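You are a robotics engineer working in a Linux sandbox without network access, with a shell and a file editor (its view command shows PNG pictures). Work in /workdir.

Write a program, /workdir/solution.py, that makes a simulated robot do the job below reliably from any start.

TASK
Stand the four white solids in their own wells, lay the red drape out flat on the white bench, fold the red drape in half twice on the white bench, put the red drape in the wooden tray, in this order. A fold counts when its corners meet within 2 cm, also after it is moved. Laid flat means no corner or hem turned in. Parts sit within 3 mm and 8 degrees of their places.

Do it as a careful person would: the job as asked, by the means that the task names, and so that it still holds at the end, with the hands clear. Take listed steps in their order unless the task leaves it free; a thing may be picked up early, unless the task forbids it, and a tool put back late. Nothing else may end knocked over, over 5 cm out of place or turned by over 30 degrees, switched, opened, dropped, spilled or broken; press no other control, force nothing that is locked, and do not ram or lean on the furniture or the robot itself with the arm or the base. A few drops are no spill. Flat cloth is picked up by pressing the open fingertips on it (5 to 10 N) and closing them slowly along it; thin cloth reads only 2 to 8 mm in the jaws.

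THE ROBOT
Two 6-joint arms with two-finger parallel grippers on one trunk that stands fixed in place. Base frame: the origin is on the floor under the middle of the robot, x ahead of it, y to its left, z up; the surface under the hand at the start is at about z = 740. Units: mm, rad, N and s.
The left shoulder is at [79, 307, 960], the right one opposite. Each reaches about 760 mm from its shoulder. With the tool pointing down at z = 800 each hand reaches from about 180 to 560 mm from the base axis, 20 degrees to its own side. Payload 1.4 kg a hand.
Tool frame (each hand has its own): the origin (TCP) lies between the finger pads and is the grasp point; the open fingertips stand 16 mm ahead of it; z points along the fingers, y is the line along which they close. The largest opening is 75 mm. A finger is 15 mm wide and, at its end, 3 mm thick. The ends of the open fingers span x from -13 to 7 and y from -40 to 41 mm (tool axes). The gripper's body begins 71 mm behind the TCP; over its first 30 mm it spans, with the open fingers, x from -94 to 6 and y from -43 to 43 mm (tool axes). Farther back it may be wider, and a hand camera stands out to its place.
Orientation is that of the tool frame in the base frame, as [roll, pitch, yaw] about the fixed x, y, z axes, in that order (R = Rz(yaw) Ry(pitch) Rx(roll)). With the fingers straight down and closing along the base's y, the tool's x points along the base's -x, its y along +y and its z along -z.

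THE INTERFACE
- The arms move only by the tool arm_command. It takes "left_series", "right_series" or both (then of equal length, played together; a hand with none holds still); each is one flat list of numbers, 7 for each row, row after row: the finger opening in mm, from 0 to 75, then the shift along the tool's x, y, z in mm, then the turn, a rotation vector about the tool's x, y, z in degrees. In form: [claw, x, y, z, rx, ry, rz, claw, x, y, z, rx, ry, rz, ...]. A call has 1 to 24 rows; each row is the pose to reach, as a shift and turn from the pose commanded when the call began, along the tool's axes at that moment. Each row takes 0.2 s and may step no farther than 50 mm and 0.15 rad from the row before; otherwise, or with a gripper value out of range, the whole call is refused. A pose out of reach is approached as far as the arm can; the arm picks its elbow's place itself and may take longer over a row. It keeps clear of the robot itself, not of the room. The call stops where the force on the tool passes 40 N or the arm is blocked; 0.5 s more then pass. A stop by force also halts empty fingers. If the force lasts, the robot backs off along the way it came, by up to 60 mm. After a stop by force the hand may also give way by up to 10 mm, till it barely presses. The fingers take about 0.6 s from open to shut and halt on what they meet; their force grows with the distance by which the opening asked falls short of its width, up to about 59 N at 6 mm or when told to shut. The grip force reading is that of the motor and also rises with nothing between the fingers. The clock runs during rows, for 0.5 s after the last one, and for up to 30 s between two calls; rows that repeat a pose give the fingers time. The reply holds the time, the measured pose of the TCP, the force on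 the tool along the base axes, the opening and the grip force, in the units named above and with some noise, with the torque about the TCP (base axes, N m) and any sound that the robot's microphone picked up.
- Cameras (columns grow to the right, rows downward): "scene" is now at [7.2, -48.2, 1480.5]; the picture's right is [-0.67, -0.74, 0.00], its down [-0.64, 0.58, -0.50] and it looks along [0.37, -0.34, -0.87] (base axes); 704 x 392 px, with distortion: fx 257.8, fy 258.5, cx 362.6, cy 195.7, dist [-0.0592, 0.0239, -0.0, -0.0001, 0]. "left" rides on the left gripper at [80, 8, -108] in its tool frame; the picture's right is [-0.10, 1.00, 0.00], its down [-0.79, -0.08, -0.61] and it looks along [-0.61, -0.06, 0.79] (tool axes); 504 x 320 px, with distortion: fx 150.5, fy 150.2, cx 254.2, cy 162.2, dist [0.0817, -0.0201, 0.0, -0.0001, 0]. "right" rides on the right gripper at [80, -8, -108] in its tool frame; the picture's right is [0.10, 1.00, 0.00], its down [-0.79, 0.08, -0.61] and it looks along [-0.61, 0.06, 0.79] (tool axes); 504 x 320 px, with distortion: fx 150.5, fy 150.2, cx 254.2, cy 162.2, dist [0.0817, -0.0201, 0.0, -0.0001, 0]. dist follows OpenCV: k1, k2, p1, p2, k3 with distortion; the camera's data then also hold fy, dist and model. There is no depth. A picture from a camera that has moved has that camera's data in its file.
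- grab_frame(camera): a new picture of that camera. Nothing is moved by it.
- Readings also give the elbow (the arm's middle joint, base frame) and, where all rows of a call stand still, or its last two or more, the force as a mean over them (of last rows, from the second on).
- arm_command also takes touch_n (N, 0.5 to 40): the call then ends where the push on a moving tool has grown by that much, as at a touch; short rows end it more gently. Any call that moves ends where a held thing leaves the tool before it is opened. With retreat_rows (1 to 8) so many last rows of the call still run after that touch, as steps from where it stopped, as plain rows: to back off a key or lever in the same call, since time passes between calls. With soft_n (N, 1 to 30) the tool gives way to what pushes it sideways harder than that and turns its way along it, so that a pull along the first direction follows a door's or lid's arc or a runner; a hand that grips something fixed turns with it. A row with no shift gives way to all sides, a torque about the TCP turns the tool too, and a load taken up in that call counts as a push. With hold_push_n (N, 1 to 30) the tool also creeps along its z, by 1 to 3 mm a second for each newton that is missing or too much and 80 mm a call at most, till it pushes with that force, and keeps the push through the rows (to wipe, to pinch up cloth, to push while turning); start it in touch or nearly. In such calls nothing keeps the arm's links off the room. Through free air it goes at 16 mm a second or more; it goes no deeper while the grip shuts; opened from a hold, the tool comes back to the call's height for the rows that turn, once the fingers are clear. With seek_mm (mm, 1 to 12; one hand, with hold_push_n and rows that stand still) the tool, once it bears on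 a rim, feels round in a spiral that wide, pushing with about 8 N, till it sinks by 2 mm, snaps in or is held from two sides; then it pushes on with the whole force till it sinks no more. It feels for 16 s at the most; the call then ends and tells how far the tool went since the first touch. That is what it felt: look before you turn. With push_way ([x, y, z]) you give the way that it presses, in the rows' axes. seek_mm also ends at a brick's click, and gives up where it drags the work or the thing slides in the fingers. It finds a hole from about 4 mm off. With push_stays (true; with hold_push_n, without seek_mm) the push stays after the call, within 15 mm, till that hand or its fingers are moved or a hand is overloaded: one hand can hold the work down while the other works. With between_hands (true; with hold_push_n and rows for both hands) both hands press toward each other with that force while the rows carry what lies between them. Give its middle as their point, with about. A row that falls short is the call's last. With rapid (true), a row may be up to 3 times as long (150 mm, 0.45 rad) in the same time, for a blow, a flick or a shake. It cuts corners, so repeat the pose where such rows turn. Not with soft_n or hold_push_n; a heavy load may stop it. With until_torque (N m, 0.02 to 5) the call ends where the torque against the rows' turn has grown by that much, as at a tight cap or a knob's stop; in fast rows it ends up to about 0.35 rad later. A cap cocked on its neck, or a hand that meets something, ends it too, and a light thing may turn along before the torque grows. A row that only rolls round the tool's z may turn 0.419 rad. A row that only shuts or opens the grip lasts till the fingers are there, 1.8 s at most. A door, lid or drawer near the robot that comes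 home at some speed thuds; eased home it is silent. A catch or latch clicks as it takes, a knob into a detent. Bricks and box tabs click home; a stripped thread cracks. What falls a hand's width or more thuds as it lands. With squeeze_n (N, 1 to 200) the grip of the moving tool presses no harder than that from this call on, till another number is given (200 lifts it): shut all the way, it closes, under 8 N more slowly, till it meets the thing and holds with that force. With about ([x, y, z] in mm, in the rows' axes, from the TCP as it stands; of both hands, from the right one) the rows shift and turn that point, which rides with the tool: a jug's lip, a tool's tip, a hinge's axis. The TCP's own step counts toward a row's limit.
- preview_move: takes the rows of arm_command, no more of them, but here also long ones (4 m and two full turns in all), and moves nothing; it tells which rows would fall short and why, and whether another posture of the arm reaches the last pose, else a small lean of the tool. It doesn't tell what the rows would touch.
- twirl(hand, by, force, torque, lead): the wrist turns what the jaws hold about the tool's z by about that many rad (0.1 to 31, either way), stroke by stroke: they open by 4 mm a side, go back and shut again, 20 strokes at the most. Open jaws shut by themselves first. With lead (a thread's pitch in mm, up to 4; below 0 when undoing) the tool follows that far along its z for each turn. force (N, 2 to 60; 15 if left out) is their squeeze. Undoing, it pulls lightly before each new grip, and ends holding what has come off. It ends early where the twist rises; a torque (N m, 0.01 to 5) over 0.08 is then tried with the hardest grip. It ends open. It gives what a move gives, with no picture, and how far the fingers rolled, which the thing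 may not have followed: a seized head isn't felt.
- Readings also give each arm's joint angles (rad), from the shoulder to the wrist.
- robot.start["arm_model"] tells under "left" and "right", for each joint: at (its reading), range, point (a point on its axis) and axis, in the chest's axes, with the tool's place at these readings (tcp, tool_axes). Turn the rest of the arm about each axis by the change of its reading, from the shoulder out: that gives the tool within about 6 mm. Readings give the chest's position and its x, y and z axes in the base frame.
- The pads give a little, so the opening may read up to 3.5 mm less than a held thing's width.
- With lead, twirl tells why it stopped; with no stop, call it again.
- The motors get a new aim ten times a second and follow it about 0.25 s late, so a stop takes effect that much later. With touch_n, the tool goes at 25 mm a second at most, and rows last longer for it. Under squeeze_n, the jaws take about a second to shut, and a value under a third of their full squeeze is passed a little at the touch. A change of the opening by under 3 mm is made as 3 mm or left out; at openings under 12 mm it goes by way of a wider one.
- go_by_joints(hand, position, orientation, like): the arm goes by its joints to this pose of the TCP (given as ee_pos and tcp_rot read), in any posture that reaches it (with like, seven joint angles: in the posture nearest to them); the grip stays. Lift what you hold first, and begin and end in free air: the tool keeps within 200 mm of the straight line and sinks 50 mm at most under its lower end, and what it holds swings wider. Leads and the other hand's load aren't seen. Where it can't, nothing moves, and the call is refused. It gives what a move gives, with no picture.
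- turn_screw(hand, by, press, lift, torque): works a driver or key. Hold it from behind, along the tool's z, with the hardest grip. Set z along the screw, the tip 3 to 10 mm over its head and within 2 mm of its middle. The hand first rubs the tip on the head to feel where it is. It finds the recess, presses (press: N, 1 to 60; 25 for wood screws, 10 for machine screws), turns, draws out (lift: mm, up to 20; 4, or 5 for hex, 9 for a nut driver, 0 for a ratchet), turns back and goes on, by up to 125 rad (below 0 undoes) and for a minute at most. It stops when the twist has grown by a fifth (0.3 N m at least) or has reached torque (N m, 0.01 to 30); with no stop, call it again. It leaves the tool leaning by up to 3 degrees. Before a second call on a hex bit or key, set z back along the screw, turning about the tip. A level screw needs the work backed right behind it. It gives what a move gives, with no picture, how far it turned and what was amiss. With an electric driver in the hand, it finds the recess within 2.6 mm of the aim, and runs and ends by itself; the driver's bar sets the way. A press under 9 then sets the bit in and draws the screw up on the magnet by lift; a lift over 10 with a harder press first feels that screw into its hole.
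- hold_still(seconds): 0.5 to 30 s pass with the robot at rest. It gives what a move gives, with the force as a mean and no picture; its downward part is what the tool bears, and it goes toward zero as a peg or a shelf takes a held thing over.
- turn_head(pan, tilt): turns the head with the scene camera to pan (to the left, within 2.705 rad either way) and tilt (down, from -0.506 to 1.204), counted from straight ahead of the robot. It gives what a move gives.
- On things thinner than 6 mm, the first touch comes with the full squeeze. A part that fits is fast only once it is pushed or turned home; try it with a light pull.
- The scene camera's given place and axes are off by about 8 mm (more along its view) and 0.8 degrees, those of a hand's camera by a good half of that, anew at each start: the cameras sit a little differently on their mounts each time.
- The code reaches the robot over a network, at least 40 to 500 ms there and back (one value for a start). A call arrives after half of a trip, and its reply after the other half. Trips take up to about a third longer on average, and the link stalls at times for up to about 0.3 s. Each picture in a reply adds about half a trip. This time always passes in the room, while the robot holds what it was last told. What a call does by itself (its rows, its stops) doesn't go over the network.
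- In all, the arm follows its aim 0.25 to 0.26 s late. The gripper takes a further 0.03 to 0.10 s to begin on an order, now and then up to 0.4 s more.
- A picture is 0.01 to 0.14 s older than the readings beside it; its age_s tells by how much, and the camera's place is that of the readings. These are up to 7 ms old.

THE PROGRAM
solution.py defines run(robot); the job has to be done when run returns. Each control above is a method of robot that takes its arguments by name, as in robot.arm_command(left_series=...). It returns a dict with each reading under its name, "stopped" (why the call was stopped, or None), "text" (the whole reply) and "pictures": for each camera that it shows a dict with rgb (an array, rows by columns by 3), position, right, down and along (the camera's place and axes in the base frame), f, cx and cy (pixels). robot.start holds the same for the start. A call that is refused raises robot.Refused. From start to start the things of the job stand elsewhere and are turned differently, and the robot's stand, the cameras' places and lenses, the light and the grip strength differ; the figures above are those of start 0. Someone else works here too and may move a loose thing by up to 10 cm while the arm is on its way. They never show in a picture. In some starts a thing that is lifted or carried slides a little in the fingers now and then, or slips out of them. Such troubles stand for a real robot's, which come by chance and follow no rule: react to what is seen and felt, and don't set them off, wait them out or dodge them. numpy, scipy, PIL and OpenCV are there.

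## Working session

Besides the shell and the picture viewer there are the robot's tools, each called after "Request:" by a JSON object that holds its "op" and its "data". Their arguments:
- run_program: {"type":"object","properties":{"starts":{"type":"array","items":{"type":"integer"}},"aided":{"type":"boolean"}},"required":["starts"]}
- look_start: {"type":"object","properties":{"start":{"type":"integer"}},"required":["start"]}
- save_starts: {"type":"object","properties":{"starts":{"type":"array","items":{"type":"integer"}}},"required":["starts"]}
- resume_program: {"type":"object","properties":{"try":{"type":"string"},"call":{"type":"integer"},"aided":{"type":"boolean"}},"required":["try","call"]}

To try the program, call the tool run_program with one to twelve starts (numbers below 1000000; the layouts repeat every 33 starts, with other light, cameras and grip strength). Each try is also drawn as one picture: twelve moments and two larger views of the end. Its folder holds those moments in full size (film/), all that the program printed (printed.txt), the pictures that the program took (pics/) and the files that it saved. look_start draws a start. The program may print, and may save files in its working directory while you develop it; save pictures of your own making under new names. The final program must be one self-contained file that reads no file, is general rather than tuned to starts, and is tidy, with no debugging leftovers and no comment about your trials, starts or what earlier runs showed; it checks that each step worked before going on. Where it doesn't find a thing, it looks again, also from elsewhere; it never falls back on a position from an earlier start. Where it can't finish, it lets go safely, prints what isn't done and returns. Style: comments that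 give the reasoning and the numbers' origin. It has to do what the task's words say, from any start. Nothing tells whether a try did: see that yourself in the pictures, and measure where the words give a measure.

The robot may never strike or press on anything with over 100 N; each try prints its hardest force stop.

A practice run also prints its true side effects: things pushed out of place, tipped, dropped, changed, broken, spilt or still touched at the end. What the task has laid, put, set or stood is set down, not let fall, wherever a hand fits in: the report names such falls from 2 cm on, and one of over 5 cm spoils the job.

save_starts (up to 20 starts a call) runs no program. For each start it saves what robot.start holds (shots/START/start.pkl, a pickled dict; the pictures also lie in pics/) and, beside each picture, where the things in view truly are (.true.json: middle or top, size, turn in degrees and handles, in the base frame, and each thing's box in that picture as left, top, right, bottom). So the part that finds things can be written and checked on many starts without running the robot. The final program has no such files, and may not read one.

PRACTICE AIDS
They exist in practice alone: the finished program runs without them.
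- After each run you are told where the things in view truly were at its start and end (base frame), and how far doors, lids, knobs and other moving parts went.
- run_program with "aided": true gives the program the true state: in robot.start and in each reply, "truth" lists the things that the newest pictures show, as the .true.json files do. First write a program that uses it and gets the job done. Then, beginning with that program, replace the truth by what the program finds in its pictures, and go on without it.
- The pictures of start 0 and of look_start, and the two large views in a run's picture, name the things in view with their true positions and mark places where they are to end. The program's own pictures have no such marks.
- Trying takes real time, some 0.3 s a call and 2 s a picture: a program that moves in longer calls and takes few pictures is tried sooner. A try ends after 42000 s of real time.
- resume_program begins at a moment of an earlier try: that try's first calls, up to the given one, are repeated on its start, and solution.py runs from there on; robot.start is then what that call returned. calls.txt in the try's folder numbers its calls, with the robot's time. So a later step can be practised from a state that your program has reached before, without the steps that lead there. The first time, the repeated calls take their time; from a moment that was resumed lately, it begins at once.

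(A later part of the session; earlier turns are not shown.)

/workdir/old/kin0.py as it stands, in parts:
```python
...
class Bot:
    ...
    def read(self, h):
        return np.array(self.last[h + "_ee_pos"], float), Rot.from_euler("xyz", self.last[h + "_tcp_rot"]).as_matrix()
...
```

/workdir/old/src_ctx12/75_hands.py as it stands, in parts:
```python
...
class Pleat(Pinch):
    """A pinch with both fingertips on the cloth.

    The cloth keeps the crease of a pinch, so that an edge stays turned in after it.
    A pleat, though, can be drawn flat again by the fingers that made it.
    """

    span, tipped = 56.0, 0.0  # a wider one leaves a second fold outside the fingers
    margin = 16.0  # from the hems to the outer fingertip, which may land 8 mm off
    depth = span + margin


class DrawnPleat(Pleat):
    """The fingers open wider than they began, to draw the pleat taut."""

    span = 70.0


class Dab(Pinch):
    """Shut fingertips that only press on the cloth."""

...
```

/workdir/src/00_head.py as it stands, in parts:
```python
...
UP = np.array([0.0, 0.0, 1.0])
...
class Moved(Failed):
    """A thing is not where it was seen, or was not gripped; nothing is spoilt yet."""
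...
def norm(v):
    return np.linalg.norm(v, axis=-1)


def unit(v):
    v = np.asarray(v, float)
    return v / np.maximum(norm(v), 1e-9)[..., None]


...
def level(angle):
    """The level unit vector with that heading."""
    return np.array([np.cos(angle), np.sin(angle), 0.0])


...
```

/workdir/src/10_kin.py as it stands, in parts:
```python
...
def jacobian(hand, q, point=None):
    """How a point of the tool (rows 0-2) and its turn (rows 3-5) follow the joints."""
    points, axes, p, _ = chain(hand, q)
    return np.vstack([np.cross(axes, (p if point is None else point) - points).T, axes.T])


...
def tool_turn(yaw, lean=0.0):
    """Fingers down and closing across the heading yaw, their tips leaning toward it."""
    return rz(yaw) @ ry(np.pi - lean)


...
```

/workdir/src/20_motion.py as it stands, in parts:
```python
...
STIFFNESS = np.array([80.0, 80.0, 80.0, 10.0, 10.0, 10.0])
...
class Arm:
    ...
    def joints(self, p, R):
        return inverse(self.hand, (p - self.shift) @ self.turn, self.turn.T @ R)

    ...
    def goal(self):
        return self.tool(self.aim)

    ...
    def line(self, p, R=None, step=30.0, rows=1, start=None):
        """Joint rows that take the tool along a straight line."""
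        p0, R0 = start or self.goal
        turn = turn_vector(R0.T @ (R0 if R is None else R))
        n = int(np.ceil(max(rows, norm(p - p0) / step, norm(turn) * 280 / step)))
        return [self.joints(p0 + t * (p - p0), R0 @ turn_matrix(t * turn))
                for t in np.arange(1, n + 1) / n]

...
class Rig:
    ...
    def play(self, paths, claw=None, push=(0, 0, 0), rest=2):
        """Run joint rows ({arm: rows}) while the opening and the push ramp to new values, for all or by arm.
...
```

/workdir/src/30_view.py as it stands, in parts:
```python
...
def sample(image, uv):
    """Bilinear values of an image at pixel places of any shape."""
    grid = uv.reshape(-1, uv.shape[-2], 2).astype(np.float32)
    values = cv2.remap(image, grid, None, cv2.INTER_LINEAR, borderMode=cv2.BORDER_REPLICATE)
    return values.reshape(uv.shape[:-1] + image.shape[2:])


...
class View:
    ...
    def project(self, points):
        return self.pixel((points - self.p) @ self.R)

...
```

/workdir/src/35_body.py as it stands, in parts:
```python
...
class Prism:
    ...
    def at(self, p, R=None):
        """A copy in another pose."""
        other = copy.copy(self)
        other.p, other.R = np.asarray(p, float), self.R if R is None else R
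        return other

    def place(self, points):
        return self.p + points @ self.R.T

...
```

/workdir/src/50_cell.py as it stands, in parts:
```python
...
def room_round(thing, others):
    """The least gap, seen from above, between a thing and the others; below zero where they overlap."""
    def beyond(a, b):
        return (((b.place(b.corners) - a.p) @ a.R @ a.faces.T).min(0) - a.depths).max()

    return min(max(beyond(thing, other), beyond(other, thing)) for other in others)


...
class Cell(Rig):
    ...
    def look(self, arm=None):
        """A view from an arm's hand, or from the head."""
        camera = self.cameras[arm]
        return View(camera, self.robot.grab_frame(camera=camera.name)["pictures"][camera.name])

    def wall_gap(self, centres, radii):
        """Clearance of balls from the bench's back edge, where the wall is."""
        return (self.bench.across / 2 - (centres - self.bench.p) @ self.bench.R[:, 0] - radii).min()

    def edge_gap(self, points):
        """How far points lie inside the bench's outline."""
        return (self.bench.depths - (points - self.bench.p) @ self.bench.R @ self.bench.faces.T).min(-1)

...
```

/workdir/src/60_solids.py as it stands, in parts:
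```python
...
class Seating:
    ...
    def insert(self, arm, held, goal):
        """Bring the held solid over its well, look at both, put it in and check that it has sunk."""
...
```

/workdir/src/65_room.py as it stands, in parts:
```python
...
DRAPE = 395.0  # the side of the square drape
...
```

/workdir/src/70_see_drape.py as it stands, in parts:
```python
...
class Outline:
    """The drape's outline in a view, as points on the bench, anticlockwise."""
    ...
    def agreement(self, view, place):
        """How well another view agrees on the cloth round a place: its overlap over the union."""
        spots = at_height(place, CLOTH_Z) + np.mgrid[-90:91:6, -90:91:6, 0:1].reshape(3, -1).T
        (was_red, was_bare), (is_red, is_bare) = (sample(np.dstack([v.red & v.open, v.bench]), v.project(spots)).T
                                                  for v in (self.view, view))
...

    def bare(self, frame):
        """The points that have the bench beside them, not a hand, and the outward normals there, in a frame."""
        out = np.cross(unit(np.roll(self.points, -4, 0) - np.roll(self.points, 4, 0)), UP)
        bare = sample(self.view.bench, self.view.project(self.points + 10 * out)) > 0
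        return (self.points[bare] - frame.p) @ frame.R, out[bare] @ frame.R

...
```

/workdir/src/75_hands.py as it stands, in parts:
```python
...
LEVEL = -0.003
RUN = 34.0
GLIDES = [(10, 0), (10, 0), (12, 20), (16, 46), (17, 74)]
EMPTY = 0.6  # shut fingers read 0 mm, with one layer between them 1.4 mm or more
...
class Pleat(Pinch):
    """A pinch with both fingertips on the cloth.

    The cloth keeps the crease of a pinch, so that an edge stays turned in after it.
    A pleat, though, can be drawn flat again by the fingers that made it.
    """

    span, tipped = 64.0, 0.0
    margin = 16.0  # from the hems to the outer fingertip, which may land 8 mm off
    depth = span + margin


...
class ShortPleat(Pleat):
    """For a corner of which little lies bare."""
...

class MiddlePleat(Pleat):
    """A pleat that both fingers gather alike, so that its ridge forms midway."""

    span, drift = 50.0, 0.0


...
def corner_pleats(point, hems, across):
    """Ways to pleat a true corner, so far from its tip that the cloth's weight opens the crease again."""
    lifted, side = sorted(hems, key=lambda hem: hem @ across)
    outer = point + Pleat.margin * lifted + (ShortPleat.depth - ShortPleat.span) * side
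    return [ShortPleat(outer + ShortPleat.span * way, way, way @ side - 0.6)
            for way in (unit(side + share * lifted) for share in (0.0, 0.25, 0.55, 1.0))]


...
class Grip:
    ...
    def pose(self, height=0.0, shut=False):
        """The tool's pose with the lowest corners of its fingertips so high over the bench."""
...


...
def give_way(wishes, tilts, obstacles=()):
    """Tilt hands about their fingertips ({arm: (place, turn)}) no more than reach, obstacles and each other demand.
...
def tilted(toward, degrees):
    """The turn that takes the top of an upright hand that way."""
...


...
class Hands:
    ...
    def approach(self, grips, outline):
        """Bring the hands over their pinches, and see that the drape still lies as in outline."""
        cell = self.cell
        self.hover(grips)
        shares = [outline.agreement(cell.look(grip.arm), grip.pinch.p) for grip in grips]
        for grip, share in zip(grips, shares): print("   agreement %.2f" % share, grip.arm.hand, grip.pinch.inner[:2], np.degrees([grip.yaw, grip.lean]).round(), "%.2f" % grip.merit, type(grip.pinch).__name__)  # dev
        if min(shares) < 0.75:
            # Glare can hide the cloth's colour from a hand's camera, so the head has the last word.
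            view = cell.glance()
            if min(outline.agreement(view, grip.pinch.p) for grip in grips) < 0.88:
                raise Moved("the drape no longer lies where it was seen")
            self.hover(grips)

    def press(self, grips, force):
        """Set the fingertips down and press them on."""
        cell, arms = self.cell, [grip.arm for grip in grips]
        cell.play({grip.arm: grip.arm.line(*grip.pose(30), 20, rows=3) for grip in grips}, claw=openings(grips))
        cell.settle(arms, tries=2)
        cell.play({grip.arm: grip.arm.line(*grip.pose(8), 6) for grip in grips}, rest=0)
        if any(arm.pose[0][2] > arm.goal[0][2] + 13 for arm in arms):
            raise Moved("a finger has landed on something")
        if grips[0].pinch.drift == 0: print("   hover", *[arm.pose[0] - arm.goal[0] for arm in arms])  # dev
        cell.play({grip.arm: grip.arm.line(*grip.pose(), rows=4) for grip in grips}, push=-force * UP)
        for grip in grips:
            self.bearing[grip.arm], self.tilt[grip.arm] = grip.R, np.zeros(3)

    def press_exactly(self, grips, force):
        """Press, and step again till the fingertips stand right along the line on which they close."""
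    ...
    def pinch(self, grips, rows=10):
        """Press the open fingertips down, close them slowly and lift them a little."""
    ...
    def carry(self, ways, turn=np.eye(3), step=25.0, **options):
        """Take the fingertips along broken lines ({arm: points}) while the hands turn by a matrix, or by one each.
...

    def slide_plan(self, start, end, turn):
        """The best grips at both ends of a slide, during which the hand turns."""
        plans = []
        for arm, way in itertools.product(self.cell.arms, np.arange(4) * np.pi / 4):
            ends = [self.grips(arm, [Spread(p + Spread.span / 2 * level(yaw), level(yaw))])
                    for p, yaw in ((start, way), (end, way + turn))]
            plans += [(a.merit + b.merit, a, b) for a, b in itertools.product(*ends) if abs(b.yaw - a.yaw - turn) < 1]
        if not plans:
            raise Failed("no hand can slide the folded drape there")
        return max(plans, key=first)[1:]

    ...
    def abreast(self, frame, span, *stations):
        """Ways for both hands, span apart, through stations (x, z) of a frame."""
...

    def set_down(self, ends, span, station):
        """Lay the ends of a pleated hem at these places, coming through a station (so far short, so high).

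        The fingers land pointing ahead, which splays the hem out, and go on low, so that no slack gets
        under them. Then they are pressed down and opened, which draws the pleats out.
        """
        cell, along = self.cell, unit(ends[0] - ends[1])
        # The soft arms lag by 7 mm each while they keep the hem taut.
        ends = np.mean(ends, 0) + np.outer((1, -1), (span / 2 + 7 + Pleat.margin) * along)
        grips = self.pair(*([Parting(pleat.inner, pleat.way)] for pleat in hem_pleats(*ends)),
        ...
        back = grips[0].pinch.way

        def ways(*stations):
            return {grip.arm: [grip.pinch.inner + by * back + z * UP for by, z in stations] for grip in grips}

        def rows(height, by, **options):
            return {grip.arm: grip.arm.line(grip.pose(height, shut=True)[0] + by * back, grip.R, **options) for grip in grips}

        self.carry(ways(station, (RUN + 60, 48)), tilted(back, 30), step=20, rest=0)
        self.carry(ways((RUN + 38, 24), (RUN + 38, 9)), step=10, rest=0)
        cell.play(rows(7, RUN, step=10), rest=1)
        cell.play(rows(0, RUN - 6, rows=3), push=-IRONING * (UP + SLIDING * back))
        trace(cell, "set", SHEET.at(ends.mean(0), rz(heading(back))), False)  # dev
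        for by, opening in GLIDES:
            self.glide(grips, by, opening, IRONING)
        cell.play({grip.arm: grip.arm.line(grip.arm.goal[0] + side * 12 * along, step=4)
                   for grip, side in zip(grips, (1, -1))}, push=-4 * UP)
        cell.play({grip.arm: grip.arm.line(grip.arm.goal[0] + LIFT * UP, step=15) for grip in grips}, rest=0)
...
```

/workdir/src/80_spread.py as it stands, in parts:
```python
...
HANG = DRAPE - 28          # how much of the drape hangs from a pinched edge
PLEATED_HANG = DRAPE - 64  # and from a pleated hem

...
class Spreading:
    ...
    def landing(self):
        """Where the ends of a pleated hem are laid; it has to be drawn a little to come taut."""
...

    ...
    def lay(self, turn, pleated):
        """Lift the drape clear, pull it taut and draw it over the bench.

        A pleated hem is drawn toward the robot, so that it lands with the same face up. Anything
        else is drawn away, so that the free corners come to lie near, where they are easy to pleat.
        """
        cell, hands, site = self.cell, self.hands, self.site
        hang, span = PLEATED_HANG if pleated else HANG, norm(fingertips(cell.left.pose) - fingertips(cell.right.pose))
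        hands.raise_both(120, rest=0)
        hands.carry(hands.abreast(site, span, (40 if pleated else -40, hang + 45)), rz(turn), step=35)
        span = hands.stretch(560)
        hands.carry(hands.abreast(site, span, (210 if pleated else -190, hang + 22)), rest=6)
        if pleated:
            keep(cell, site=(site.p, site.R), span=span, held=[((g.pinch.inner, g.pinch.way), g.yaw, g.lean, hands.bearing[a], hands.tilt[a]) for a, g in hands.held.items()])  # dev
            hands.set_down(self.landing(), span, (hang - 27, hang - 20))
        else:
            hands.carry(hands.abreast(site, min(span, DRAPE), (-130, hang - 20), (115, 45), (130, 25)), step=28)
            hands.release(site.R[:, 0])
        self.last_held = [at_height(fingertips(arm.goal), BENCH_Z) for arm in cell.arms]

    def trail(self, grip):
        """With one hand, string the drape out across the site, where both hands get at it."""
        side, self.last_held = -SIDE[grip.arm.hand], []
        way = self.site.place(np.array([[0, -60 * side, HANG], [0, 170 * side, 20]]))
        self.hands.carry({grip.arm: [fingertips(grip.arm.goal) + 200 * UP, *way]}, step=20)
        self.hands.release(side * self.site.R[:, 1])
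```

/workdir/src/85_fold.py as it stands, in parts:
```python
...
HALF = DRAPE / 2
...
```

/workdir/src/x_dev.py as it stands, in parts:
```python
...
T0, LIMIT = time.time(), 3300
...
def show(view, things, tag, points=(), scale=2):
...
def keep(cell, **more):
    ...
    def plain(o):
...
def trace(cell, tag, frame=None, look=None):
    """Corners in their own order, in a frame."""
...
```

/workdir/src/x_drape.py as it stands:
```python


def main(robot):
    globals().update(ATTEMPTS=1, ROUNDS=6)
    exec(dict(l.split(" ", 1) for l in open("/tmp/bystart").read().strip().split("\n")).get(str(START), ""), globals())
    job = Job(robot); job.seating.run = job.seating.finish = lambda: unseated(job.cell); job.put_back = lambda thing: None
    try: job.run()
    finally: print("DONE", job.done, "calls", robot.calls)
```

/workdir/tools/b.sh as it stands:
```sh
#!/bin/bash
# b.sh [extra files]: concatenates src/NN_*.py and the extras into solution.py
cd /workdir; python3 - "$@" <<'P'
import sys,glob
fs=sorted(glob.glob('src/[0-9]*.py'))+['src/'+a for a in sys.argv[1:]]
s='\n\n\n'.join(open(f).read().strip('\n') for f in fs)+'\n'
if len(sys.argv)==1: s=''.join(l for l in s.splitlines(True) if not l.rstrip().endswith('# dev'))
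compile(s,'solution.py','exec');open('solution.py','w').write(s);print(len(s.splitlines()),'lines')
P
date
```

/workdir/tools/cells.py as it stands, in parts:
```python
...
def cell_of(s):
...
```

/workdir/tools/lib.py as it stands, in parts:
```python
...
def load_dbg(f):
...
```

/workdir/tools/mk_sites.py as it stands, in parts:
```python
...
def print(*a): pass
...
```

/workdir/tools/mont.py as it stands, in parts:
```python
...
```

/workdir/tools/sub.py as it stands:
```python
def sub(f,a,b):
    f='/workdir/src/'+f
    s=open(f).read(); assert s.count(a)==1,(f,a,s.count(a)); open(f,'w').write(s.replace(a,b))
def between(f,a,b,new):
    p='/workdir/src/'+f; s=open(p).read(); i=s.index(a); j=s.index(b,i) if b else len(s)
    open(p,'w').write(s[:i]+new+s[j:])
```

View /workdir/v/a.png

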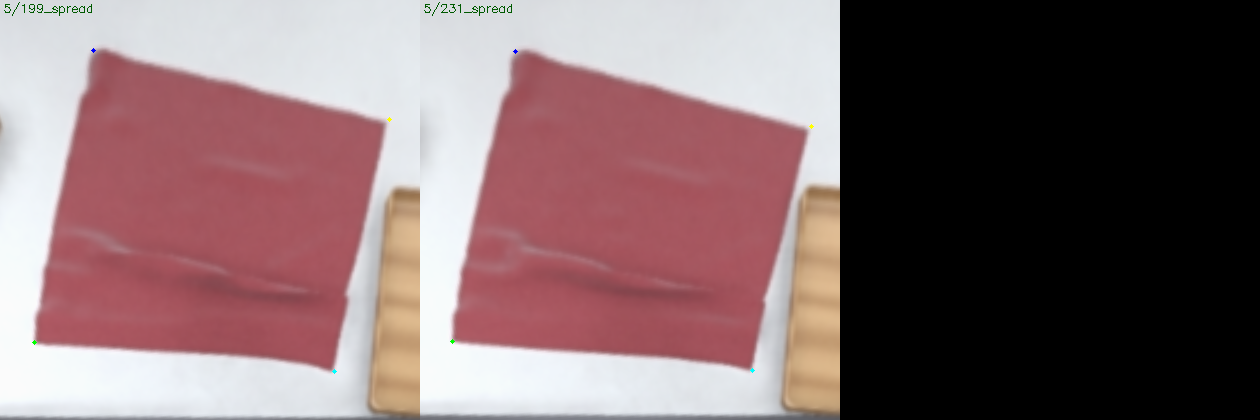

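```bash
cd /workdir && for s in 2 20 13; do grep -B6 "widths.*\(\[0,\| 0\]\|\[0\]\)" runs/142_start$s/log.txt | cut -c1-150; echo; done; cat tools/check_iron.py; cat tools/lib.py; cat tools/cells.py | head -40
```

```text
   agreement 1.00 left [367.9 357.4] [92.  0.] 0.41 Pleat
   agreement 1.00 right [383.    2.1] [92.  0.] 0.43 Pleat
   pressed left [-8.2 -0.6 -1.4] [-0.1  0.4 13.5]
   pressed right [-1.5 -2.1  2.8] [-0.9 -1.  12.6]
   shut left [-13.7  -2.3  -1.8] [-5.6 -0.5  7.7]
   shut right [-9.4 -4.2  3. ] [-7.2 -3.7 11. ]
   widths [0, 1.9] call 145

   agreement 0.99 left [448.6 -60.1] [-95.  10.] 0.41 Pleat
   agreement 0.99 right [ 415.5 -421.7] [-95.   0.] 0.41 Pleat
   pressed left [-3.3  2.1 -2.6] [ 5.2 -4.2 11.3]
   pressed right [-4.5  0.5 -2. ] [-1.7 -0.2 10.2]
   shut left [-12.7   2.   -0.6] [-10.5   7.3   7.9]
   shut right [-13.1  -0.   -2.5] [-6.1  1.2  8.4]
   widths [1.8, 0] call 140

   agreement 0.98 left [422.9 267.7] [91. -5.] 0.80 ShortPleat
   agreement 0.90 right [464.1  83.7] [149.   0.] 0.50 Pinch
   pressed left [-4.2 -0.  -1.2] [-1.9  0.2 11.1]
   pressed right [-4.3 -5.4 -5.4] [ 0.9  1.4 12.4]
   shut left [-10.1  -0.6  -0.7] [-6.8  0.9  9.2]
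   shut right [ -6.6 -12.7  -4.7] [-6.9 -9.8  9.5]
   widths [0, 2] call 74
   pressed left [-3.5 -0.6 -0.5] [-0.3  0.1 12.1]
   shut left [-9.5 -1.1 -0.6] [-6.3  0.1 10.1]
   widths [0] call 79

exec(open('/workdir/tools/cells.py').read())
import builtins
def print(*a): pass
SITES=pickle.load(open('/workdir/tools/sites.pkl','rb'))
for s in map(int,sys.argv[1:]):
    t=time.time(); c=cell_of(s); h=Hands(c)
    for a in c.arms: a.wall = c.bench.R[:, 0], c.bench.R[:, 0] @ c.bench.p + c.bench.across / 2
    site=SHEET.at(*SITES[s][:2])
    for k,g in zip((c.holder,c.tray),SITES[s][2]): c.note_moved(k,k.at(*g))
    msg=[s,site.p[:2],round(np.degrees(site.yaw))]
    sh=site.at(site.p-13*site.R[:,0]); cs=sh.place(sh.corners[:4])
    for k,arm in zip(range(4),(c.left,c.left,c.right,c.right)):
        g=h.grips(arm,corner_partings(cs[k],unit(sh.p-cs[k]),8))
        msg+=['| %.2f skew %.0f lean %.0f'%(g[0].merit,g[0].pinch.merit/-.3*57.3,np.degrees(g[0].lean))] if g else ['| NONE']
    g=h.pair(*([Parting(p.inner,p.way)] for p in hem_pleats(*(near_hem(site)-10*site.R[:,0]))))
    msg+=['set', g and np.degrees([x.lean for x in g]).round(), bool(h.hem_pair(near_hem(site)+30*site.R[:,0],near_hem(site)-20*site.R[:,0]))]
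    builtins.print(*msg,flush=True)
"""Loads the src modules for offline work."""
import glob,pickle,sys,json,time
sys.path.insert(0,'/workdir/tools')
from mont import mont
for _f in sorted(glob.glob('/workdir/src/[0-9]*.py')): exec(compile(open(_f).read(),_f,'exec'))
np.set_printoptions(precision=2,suppress=True,linewidth=170)
def bgr(v,scale=1):
    im=(np.clip(v.colour[...,::-1]*215,0,255)).astype(np.uint8)
    return cv2.resize(im,None,fx=scale,fy=scale,interpolation=cv2.INTER_CUBIC) if scale!=1 else im.copy()
def dots(im,uv,scale=1,col=(0,255,0),r=1):
    for u in np.asarray(uv).reshape(-1,2):
        if abs(u).max()<5000: cv2.circle(im,tuple(int(round(16*((x+.5)*scale-.5))) for x in u),int(16*r),col,-1,cv2.LINE_AA,4)
    return im
def load_survey(f):
    st,out=pickle.load(open(f,'rb'))
    arms={h:Arm(h,st) for h in SIDE};cams={h:Camera(h,st,arms.get(h)) for h in ('scene','left','right')}
    V=[];T={t['name']:t for t in st['truth']}
    for o in out:
        if o['cam'] in arms: arms[o['cam']].drag=o['drag'];arms[o['cam']].width=75
        V.append(View(cams[o['cam']],o['pic']));T.update(o['truth'])
    return V,T,arms,cams

SHAPES={s.name:s for s in (CUBE,HEXAGON,CYLINDER,BALL,HOLDER,TRAY,BOARD)}
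def show(*a,**k): pass
def miss(*a): return ''
def load_dbg(f):
    d=pickle.load(open(f,'rb')); v=View.__new__(View); v.__dict__.update(d['view']); v.colour=v.colour.astype(np.float32); v.grey=v.colour.mean(2); v.bench=v.open&v.white&(v.grey>0.38)
    return v,[SHAPES[n].at(p,R) for n,p,R in d['things'] if n in SHAPES],d['points'],d['truth']
"""cell_of(layout): a Cell with the true furnishing and the solids seated; draw(cells): plan pictures"""
exec(open('/workdir/tools/lib.py').read())
KNOWN=pickle.load(open('/workdir/tools/known.pkl','rb'))
KNOWN[4]['parts board']=dict(centre=[559,122,747],yaw=45)
for s,y in ((8,240),(13,140),(14,140),(15,140),(28,240)): KNOWN[s]['white bench']=dict(top=[496,y,740],yaw=90)
class R0: pass
class _S: calls=0
SPY=[_S]
def cell_of(s):
    r=R0(); r.start=pickle.load(open(f'/workdir/shots/{s}/start.pkl','rb')); c=Cell(r); T=KNOWN[s]
    f=lambda sh,n: sh.at(at_height(T[n]['centre'],sh.p[2]),rz(np.radians(T[n]['yaw'])))
    c.holder,c.tray,c.board=f(HOLDER,'wooden holder'),f(TRAY,'wooden tray'),f(BOARD,'parts board')
    b=T['white bench']; c.bench=BENCH.at(b['top'],rz(np.radians(b['yaw']-90)))
    for sh in SOLIDS: c.solids[sh.name]=seated_pose(sh,c.holder); c.seated.add(sh.name)
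    return c
def plan_picture(c,extra=(),lines=(),k=0.3):
    im=np.full((int(1150*k),int(1700*k),3),255,np.uint8)
    px=lambda P: np.int32(np.c_[(850-np.reshape(P,(-1,3))[:,1])*k,(1000-np.reshape(P,(-1,3))[:,0])*k])
    box=lambda t,col,w=1: cv2.polylines(im,[px(t.place(t.corners[:t.sides]))],True,col,w,cv2.LINE_AA)
    cv2.fillPoly(im,[px([[-80,-410,0],[150,-410,0],[150,410,0],[-80,410,0]])],(220,220,220))
    for t,col in ((c.bench,(0,0,0)),(c.holder,(0,140,220)),(c.tray,(0,140,220)),(c.board,(220,100,0))): box(t,col)
    for t,col in extra: box(t,col)
    for P in lines: cv2.polylines(im,[px(P)],False,(200,0,200),1,cv2.LINE_AA)
    return im
```

```bash
cd /workdir && cut -c1-170 runs/142_start4/log.txt | head -50; sed -n '/def shift_plan/,$p' src/50_cell.py
```

```text
   refind holder 0.88 vs truth [1.2 1.1 2.6] tilt 0/0
   refind tray 0.76 vs truth [-2.8  0.4  2.1] tilt 0/0
SEATED call 44 real 102
   refind holder 0.88 vs truth [1.3 1.  2.6] tilt 0/0
   refind tray 0.76 vs truth [-3.   0.5  2.1] tilt 0/0
site [ 460. -310.] 15 4.63 1 [array([72.,  0.]), array([-34.7, -17.3])]
shift holder [72.  0.] 0 0.03 right [ 38. -67.   0.] 16.0 50 call 45
   refind holder 0.84 vs truth [4.1 3.4 1.2] tilt 0/0
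   width 20.2
   refind holder 0.83 vs truth [4.  2.1 3.1] tilt 0/0
shift holder [ -6. -20.] -3 -0.05 right [ 38. -67.   0.] 16.0 50 call 62
   refind holder 0.84 vs truth [3.4 3.8 2.7] tilt 0/0
   width 20.0
   refind holder 0.83 vs truth [3.2 2.7 3.1] tilt 0/0
shift holder [ -6.2 -20.6] -4 -0.05 right [ 38. -67.   0.] 16.0 50 call 78
   refind holder 0.84 vs truth [3.1 4.  2.5] tilt 0/0
   width 20.2
   refind holder 0.83 vs truth [3.7 2.7 3.2] tilt 0/0
shift holder [ -6.7 -19.6] -6 -0.05 right [ 38. -67.   0.] 16.0 50 call 94
   refind holder 0.83 vs truth [4.2 2.  2.6] tilt 0/0
   width 20.0
   refind holder 0.83 vs truth [3.5 1.9 3.4] tilt 0/0
shift holder [-10.5 -16.8] -5 -0.05 right [ 38. -67.   0.] 16.0 50 call 108
   refind holder 0.84 vs truth [3.4 2.4 2.8] tilt 0/0
   width 20.0
   refind holder 0.83 vs truth [3.4 1.9 3.1] tilt 0/0
Giving this up: the holder could not be shifted.
Traceback (most recent call last):
  File "solution.py", line 2987, in run
    part()
    ~~~~^^
  File "solution.py", line 2964, in work
    self.drape()
    ~~~~~~~~~~^^
  File "solution.py", line 2942, in drape
    self.spreading.run()
    ~~~~~~~~~~~~~~~~~~^^
  File "solution.py", line 2514, in run
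    self.site = clear_site(cell, site)
                ~~~~~~~~~~^^^^^^^^^^^^
  File "solution.py", line 1844, in clear_site
    cell.shift(thing, goal)
    ~~~~~~~~~~^^^^^^^^^^^^^
  File "solution.py", line 1411, in shift
    raise Failed(f"the {thing.name} could not be shifted")
<run_path>.Failed: the holder could not be shifted

Not done: lay the drape out flat; fold the drape twice; put the drape in the tray.
DONE 1 calls 125
real 274
    def shift_plan(self, thing, goal):
        """The ease, arm, handle and lean of the easiest way to slide the holder or the tray to goal."""
        best, fixed = (-np.inf,), self.neighbours(thing)
        for arm, handle in itertools.product(self.arms, self.handles(thing)):
            balls = hand_balls(handle.opening)
            balls = balls[balls[:, 2] < 0]  # the fingertips go into the thing
            near = [other for other in self.obstacles() if other is thing or other.gap(thing.place(handle.point)) > 0]
            lever = norm(np.cross(thing.R @ handle.point, unit(goal.p - thing.p)))
            for lean in LEANS:
                ease = np.inf
                for body, obstacles in ((thing, near), (goal, fixed), (goal.at((thing.p + goal.p) / 2), fixed)):
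                    if ease > best[0]:
                        ease = min(ease, self.ease(arm, *handle.pose(body, lean), balls, obstacles) - lever / 600)
                best = max(best, (ease, arm, handle, lean), key=first)
        return best

    def shift(self, thing, goal):
        """Slide the holder or the tray along the bench to goal."""
        self.homes.setdefault(thing.name, thing.at(thing.p))
        for _ in range(5):
            if norm(thing.p - goal.p) < 12 and abs(wrap(thing.yaw - goal.yaw)) < 0.15:
                return
            ease, arm, handle, lean = self.shift_plan(thing, goal)
            print("shift", thing.name, (goal.p - thing.p)[:2], round(np.degrees(wrap(goal.yaw - thing.yaw))), "%.2f" % ease, arm.hand, handle.point, handle.width, round(np.degrees(lean)), "call", SPY[0].calls)  # dev
            if ease < -0.1:
                break
            try:
                self.slide(thing, goal, arm, handle, lean)
            except Stopped as trouble:
                print(f"Shifting the {thing.name} was stopped: {trouble}")
                self.let_go([arm], handle.opening)
                self.glance()
        raise Failed(f"the {thing.name} could not be shifted")

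    def slide(self, thing, goal, arm, handle, lean):
        """One try at shifting; it ends early if the thing is not where it was."""
        self.park([other for other in self.arms if other is not arm])
        self.travel(arm, *handle.pose(thing.raised(LIFT), lean), claw=handle.opening, rest=3)
        before = thing.p
        if not self.refind(thing, self.look(arm)) or norm(thing.p - before) > 20:
            self.refind(thing, self.glance())
            if norm(thing.p - before) > 12:
                return
            self.travel(arm, *handle.pose(thing.raised(LIFT), lean), rest=0)
        self.move(arm, *handle.pose(thing.raised(28), lean), step=15)
        self.settle([arm])
        self.move(arm, *handle.pose(thing, lean), step=6, rest=1)
        self.stay([arm], 4, claw=0.0)
        print("   width", arm.width)  # dev
        if abs(arm.width - handle.width) < 3 + 0.3 * handle.width:
            held = thing.within(*arm.pose)
            self.move(arm, *handle.pose(goal.raised(1), lean), step=8)
            self.settle([arm], within=6)
            if arm.width > handle.width / 4:
                self.note_moved(thing, goal.at(at_height(held.carried_by(*arm.pose).p, thing.p[2])))
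        self.let_go([arm], handle.opening - 8)
        if not self.refind(thing, self.look(arm)):
            self.refind(thing, self.glance())
```

```bash
cd /workdir && cat > /tmp/a.py <<'E'
exec(open('/workdir/tools/cells.py').read())
c=cell_of(5)
for a,p in ((c.left,[300,200,756]),(c.left,[380,350,756]),(c.right,[330,0,756]),(c.right,[450,-150,756])):
    q=a.joints(np.array(p,float),tool_turn(np.pi/2)); J=jacobian(a.hand,q)
    for F in ([0,0,-7],[-2,0,0]):
        d=J@(J[:3].T@np.array(F)/1000/STIFFNESS); print(p,F,d[:3],np.degrees(d[3:]))
E
python3 /tmp/a.py; grep -n "LEANS\|def ease" -A0 src/*.py | head; sed -n '/def ease/,/def /p' src/50_cell.py
```

```text
[300, 200, 756] [0, 0, -7] [-10.27   7.52  -8.13] [ 2.2   1.87 -0.  ]
[300, 200, 756] [-2, 0, 0] [-17.71   2.09  -2.93] [ 0.4   3.6  -0.65]
[380, 350, 756] [0, 0, -7] [-10.2    2.13 -11.48] [1.12 2.21 0.  ]
[380, 350, 756] [-2, 0, 0] [-16.66  -2.74  -2.91] [-0.47  3.52 -0.43]
[330, 0, 756] [0, 0, -7] [ -6.74  -3.46 -17.  ] [-0.45  1.74 -0.  ]
[330, 0, 756] [-2, 0, 0] [-12.18  -3.09  -1.92] [-0.81  2.54 -0.07]
[450, -150, 756] [0, 0, -7] [-11.11  -0.41 -18.37] [0.45 2.65 0.  ]
[450, -150, 756] [-2, 0, 0] [-14.95  -2.75  -3.17] [-0.67  3.25 -0.29]
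src/50_cell.py:3:LEANS = sorted(np.radians(np.arange(-55, 56, 5)), key=abs)
--
src/50_cell.py:107:    def ease(self, arm, p, R, balls, obstacles):
--
src/50_cell.py:239:            for lean in LEANS:
--
src/60_solids.py:117:            for lean in [0.0] if solid.name == BALL.name else LEANS:
--
src/75_hands.py:214:            for lean in LEANS:
    def ease(self, arm, p, R, balls, obstacles):
        """The least margin of a pose and of the way up from it: 0 for none, near 1 for ample."""
        if R[2, 2] > -0.4 or norm(p - arm.shoulder) > 780:
            return -9.0
        margin = arm.leeway(p, R) / 0.2
        if margin > 0:
            centres, radii = p + balls[:, :3] @ R.T, balls[:, 3]
            # The farther back on the hand, the less exactly its place is known.
            ample = 6 + 0.08 * norm(balls[:, :3])
            margin = min(1.0, margin, arm.leeway(p + LIFT * UP, R) / 0.2, self.wall_gap(centres, radii) / 40,
                         ((centres[:, 2] - BENCH_Z - radii) / ample).min())
            for thing in obstacles:
                gap = ((thing.gap(centres) - radii) / ample).min()
                margin = min(margin, 0.8 + gap / 5 if thing is self.heap else gap)  # the drape may be brushed
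        # Of equals, take an upright hand with its wrist little rolled.
        return margin - 0.3 * (1 + R[2, 2]) - 0.02 * abs(arm.joints(p, R)[5])

    def viewpoints(self, arm, target, nearest, count):
```

```bash
cd /workdir && cat > /tmp/e.py <<'E'
import sys; sys.path.insert(0,'/workdir/tools')
from sub import *
sub('50_cell.py','''        for _ in range(5):
            if norm(thing.p - goal.p) < 12 and abs''','''        # Far out, the soft arm cannot make small corrections, so less is asked with each try.
        for within in (12, 16, 24, 32, 38):
            if norm(thing.p - goal.p) < within and abs''')
between('75_hands.py','''        cell.play({grip.arm: grip.arm.line(*grip.pose(8), 6)''','''        for grip in grips:
            self.bearing[grip.arm], self.tilt[grip.arm] = grip.R, np.zeros(3)

    def press_exactly''','''        # A push that begins in the air would swing the soft hand aside.
        cell.play({grip.arm: grip.arm.line(*grip.pose(-1), 5) for grip in grips}, rest=1)
        if any(arm.pose[0][2] > arm.goal[0][2] + 18 for arm in arms):
            raise Moved("a finger has landed on something")
        print("   touch", *[arm.pose[0] - arm.goal[0] for arm in arms])  # dev
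        cell.play({grip.arm: grip.arm.line(*grip.pose(), rows=3) for grip in grips}, push=-force * UP)
''')
between('75_hands.py','''    span, tipped = 64.0, 0.0''','''class MiddlePleat''','''    span, tipped = 56.0, 0.0
    drift = 0.35   # a hand that is ahead of its fingers rocks onto the inner one
    margin = 16.0  # from the hems to the outer fingertip, which may land 8 mm off
    depth = span + margin


class Parting(Pleat):
    """Fingertips that have opened on the cloth; the inner one pins it, and the outer one draws it taut."""

    span, tipped, drift = 68.0, -0.01, 0.5


''')
sub('75_hands.py','''    outer = point + Pleat.margin * lifted + (ShortPleat.depth - ShortPleat.span) * side
    return [ShortPleat(outer + ShortPleat.span * way, way, way @ side - 0.6)''','''    outer = point + Pleat.margin * (lifted + side)
    return [Pleat(outer + Pleat.span * way, way, way @ side - 0.6)''')
sub('75_hands.py','''RUN = 34.0
GLIDES = [(10, 0), (10, 0), (12, 20), (16, 46), (17, 74)]''','''RUN = 20.0
GLIDES = [(8, 0), (13, 22), (14, 46), (13, 68)]''')
sub('75_hands.py','''self.carry(ways(station, (RUN + 60, 48)), tilted(back, 30), step=20, rest=0)
        self.carry(ways((RUN + 38, 24), (RUN + 38, 9)), step=10, rest=0)''','''self.carry(ways((RUN + 52, 48)), tilted(back, 30), step=20, rest=0)
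        self.carry(ways((RUN + 30, 24), (RUN + 30, 9)), step=10, rest=0)''')
sub('75_hands.py','''    def set_down(self, ends, span, station):
        """Lay the ends of a pleated hem at these places, coming through a station (so far short, so high).''','''    def set_down(self, ends, span):
        """Lay the ends of a pleated hem at these places.''')
sub('75_hands.py','''    def slide_plan(''','''    def can_hold(self, ways):
        """Whether the hands, borne as they are, get to the ends of these ways."""
        tilts = np.concatenate([self.tilt[arm] for arm in ways])
        tilts, _, lack = give_way({arm: (way[-1], self.bearing[arm]) for arm, way in ways.items()}, tilts)
        return lack < 0.03 and norm(tilts.reshape(-1, 3)).max() < 1.4

    def slide_plan(''')
sub('75_hands.py','''        if min(shares) < 0.75:''','''        if min(shares) < 0.75:''')
sub('75_hands.py','''        shares = [outline.agreement(cell.look(grip.arm), grip.pinch.p) for grip in grips]
''','''        views = [cell.look(grip.arm) for grip in grips]
        shares = [outline.agreement(view, grip.pinch.p) for grip, view in zip(grips, views)]
        for grip, view in zip(grips, views): print("   offset", outline.offset(view, grip.pinch.p)[:2]); show(view, [], "over", [outline.points[::3], [grip.pinch.inner, grip.pinch.outer]], 1)  # dev
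''')
sub('70_see_drape.py','''    def bare(self, frame):''','''    def offset(self, view, place):
        """By how much another view shows the edges round a place shifted."""
        out = np.cross(unit(np.roll(self.points, -4, 0) - np.roll(self.points, 4, 0)), UP)
        near, steps = norm(self.points - place) < 110, np.arange(-18, 19)
        pixels = view.project(self.points[near, None] + steps[:, None] * out[near, None])
        red, bare = sample(view.red & view.open, pixels) > 0, sample(view.bench, pixels) > 0
        clear = red[:, :2].all(1) & bare[:, -2:].all(1) & ((red | bare).sum(1) > len(steps) - 5)
        normals, misses = out[near][clear, :2], (red.sum(1) - bare.sum(1))[clear] / 2
        fit = least_squares(lambda shift: np.append(normals @ shift - misses, shift / 2), np.zeros(2), loss="soft_l1")
        return np.append(fit.x, 0)

    def bare(self, frame):''')
sub('80_spread.py','''PLEATED_HANG = DRAPE - 64 ''','''PLEATED_HANG = DRAPE - 56 ''')
between('80_spread.py','''        hands.carry(hands.abreast(site, span, (210 if pleated''','''        else:
            hands.carry(hands.abreast(site, min''','''        hands.carry(hands.abreast(site, span, (self.run_up(span) if pleated else -190, hang + 22)), rest=4)
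        if pleated:
            keep(cell, site=(site.p, site.R), span=span, held=[((g.pinch.inner, g.pinch.way), g.yaw, g.lean, hands.bearing[a], hands.tilt[a]) for a, g in hands.held.items()]); cell.look(); trace(cell, "hang", site, False)  # dev
            hands.set_down(self.landing(), span)
''')
sub('80_spread.py','''    def trail(self, grip):''','''    def run_up(self, span):
        """How far out on the site a hem can be held up; the longer the way back, the tauter the drape lands."""
        cell, site = self.cell, self.site
        for x in range(310, 210, -20):
            sheet = site.at(site.place((x - HALF) * level(0)))
            corners = sheet.place(sheet.corners)
            if (min(cell.edge_gap(corners).min(), cell.wall_gap(corners, 0) - 30, room_round(sheet, [cell.holder])) > 0
                    and self.hands.can_hold(self.hands.abreast(site, span, (x, PLEATED_HANG + 22)))):
                print("   run up", x)  # dev
                return x
        return 210

    def trail(self, grip):''')
E
python3 /tmp/e.py; grep -n "def sample" -A10 src/30_view.py; grep -n "def look" -A12 src/50_cell.py; grep -n "def project" -A12 src/30_view.py; grep -n "def edge_gap\|def wall_gap\|def room_round" -A6 src/*.py
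```

```text
11:def sample(image, uv):
12-    """Bilinear values of an image at pixel places of any shape."""
13-    grid = uv.reshape(-1, uv.shape[-2], 2).astype(np.float32)
14-    values = cv2.remap(image, grid, None, cv2.INTER_LINEAR, borderMode=cv2.BORDER_REPLICATE)
15-    return values.reshape(uv.shape[:-1] + image.shape[2:])
16-
17-
18-def disc(radius):
19-    return cv2.getStructuringElement(cv2.MORPH_ELLIPSE, (2 * int(radius) + 1,) * 2)
20-
21-
87:    def look(self, arm=None):
88-        """A view from an arm's hand, or from the head."""
89-        camera = self.cameras[arm]
90-        return View(camera, self.robot.grab_frame(camera=camera.name)["pictures"][camera.name])
91-
92-    def wall_gap(self, centres, radii):
93-        """Clearance of balls from the bench's back edge, where the wall is."""
94-        return (self.bench.across / 2 - (centres - self.bench.p) @ self.bench.R[:, 0] - radii).min()
95-
96-    def edge_gap(self, points):
97-        """How far points lie inside the bench's outline."""
98-        return (self.bench.depths - (points - self.bench.p) @ self.bench.R @ self.bench.faces.T).min(-1)
99-
121:    def project(self, points):
122-        return self.pixel((points - self.p) @ self.R)
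123-
124-    def on_plane(self, uv, z):
125-        x = bent = (np.asarray(uv, float) - self.centre) / self.focal
126-        for _ in range(12):
127-            x = bent / self.stretch(x)
128-        ray = np.concatenate([x, np.ones_like(x[..., :1])], -1) @ self.R.T
129-        return self.p + ray * (z - self.p[2]) / np.minimum(ray[..., 2:], -1e-3)
130-
131-    def normals(self, points, along, out):
132-        """Pixels of edge points, and there the picture's normals on the side of out."""
133-        uv, ahead, beside = self.project(np.array([points, points + along, points + out]))
src/50_cell.py:45:def room_round(thing, others):
src/50_cell.py-46-    """The least gap, seen from above, between a thing and the others; below zero where they overlap."""
src/50_cell.py-47-    def beyond(a, b):
src/50_cell.py-48-        return (((b.place(b.corners) - a.p) @ a.R @ a.faces.T).min(0) - a.depths).max()
src/50_cell.py-49-
src/50_cell.py-50-    return min(max(beyond(thing, other), beyond(other, thing)) for other in others)
src/50_cell.py-51-
--
src/50_cell.py:92:    def wall_gap(self, centres, radii):
src/50_cell.py-93-        """Clearance of balls from the bench's back edge, where the wall is."""
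src/50_cell.py-94-        return (self.bench.across / 2 - (centres - self.bench.p) @ self.bench.R[:, 0] - radii).min()
src/50_cell.py-95-
src/50_cell.py:96:    def edge_gap(self, points):
src/50_cell.py-97-        """How far points lie inside the bench's outline."""
src/50_cell.py-98-        return (self.bench.depths - (points - self.bench.p) @ self.bench.R @ self.bench.faces.T).min(-1)
src/50_cell.py-99-
src/50_cell.py-100-    def nearest_arm(self, p):
src/50_cell.py-101-        return min(self.arms, key=lambda arm: norm(p - arm.shoulder))
src/50_cell.py-102-
```

```bash
cd /workdir && cat > /tmp/e.py <<'E'
import sys; sys.path.insert(0,'/workdir/tools')
from sub import *
sub('70_see_drape.py','''near, steps = norm(self.points - place) < 110, np''','''near, steps = norm(self.points - place).argsort()[:120], np''')
sub('x_drape.py','ROUNDS=6','ROUNDS=7, LIMIT=1900')
E
python3 /tmp/e.py; cat > /tmp/a.py <<'E'
exec(open('/workdir/tools/lib.py').read())
v,_,_,T=load_dbg('runs/143_start5/dbg_199_spread.pkl'); o=Outline(v)
for k in range(0,700,100): print(o.offset(v,o.points[k]))
o.points=o.points+[4,-7,0]
for k in range(0,700,100): print(o.offset(v,o.points[k]))
E
python3 /tmp/a.py; tools/b.sh x_dev.py x_drape.py; cat tools/r.sh
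```

```text
[-2.2  -1.02  0.  ]
[-0.13 -1.13  0.  ]
[ 0.74 -1.24  0.  ]
[ 0.79 -0.41  0.  ]
[0.92 0.54 0.  ]
[-2.04  1.37  0.  ]
[-1.42  1.46  0.  ]
[-6.51  5.9   0.  ]
[-2.37  5.56  0.  ]
[-3.12  5.7   0.  ]
[-3.42  3.52  0.  ]
[-2.99  7.61  0.  ]
[-6.07  8.41  0.  ]
[-5.49  8.52  0.  ]
3154 lines
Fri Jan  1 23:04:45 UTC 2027
#!/bin/bash
# r.sh N... : outcome lines of runs
cd /workdir; for n in "$@"; do for d in runs/${n}_*; do echo "== $d lays $(grep -c '   stretch' $d/log.txt) strokes $(grep -c '   stroked' $d/log.txt) looks $(grep -c '^DRAPE spread' $d/log.txt)"; grep -E "^RESULT|^real|Error|again|anew|Giving|Letting|^  !|^DONE|does not|Putting" $d/log.txt | sed 's/RESULT //; s/\. / /g; s/\.\]/]/g; s/  */ /g; s/; the commanded.*//' | cut -c1-140; done; done; date
```

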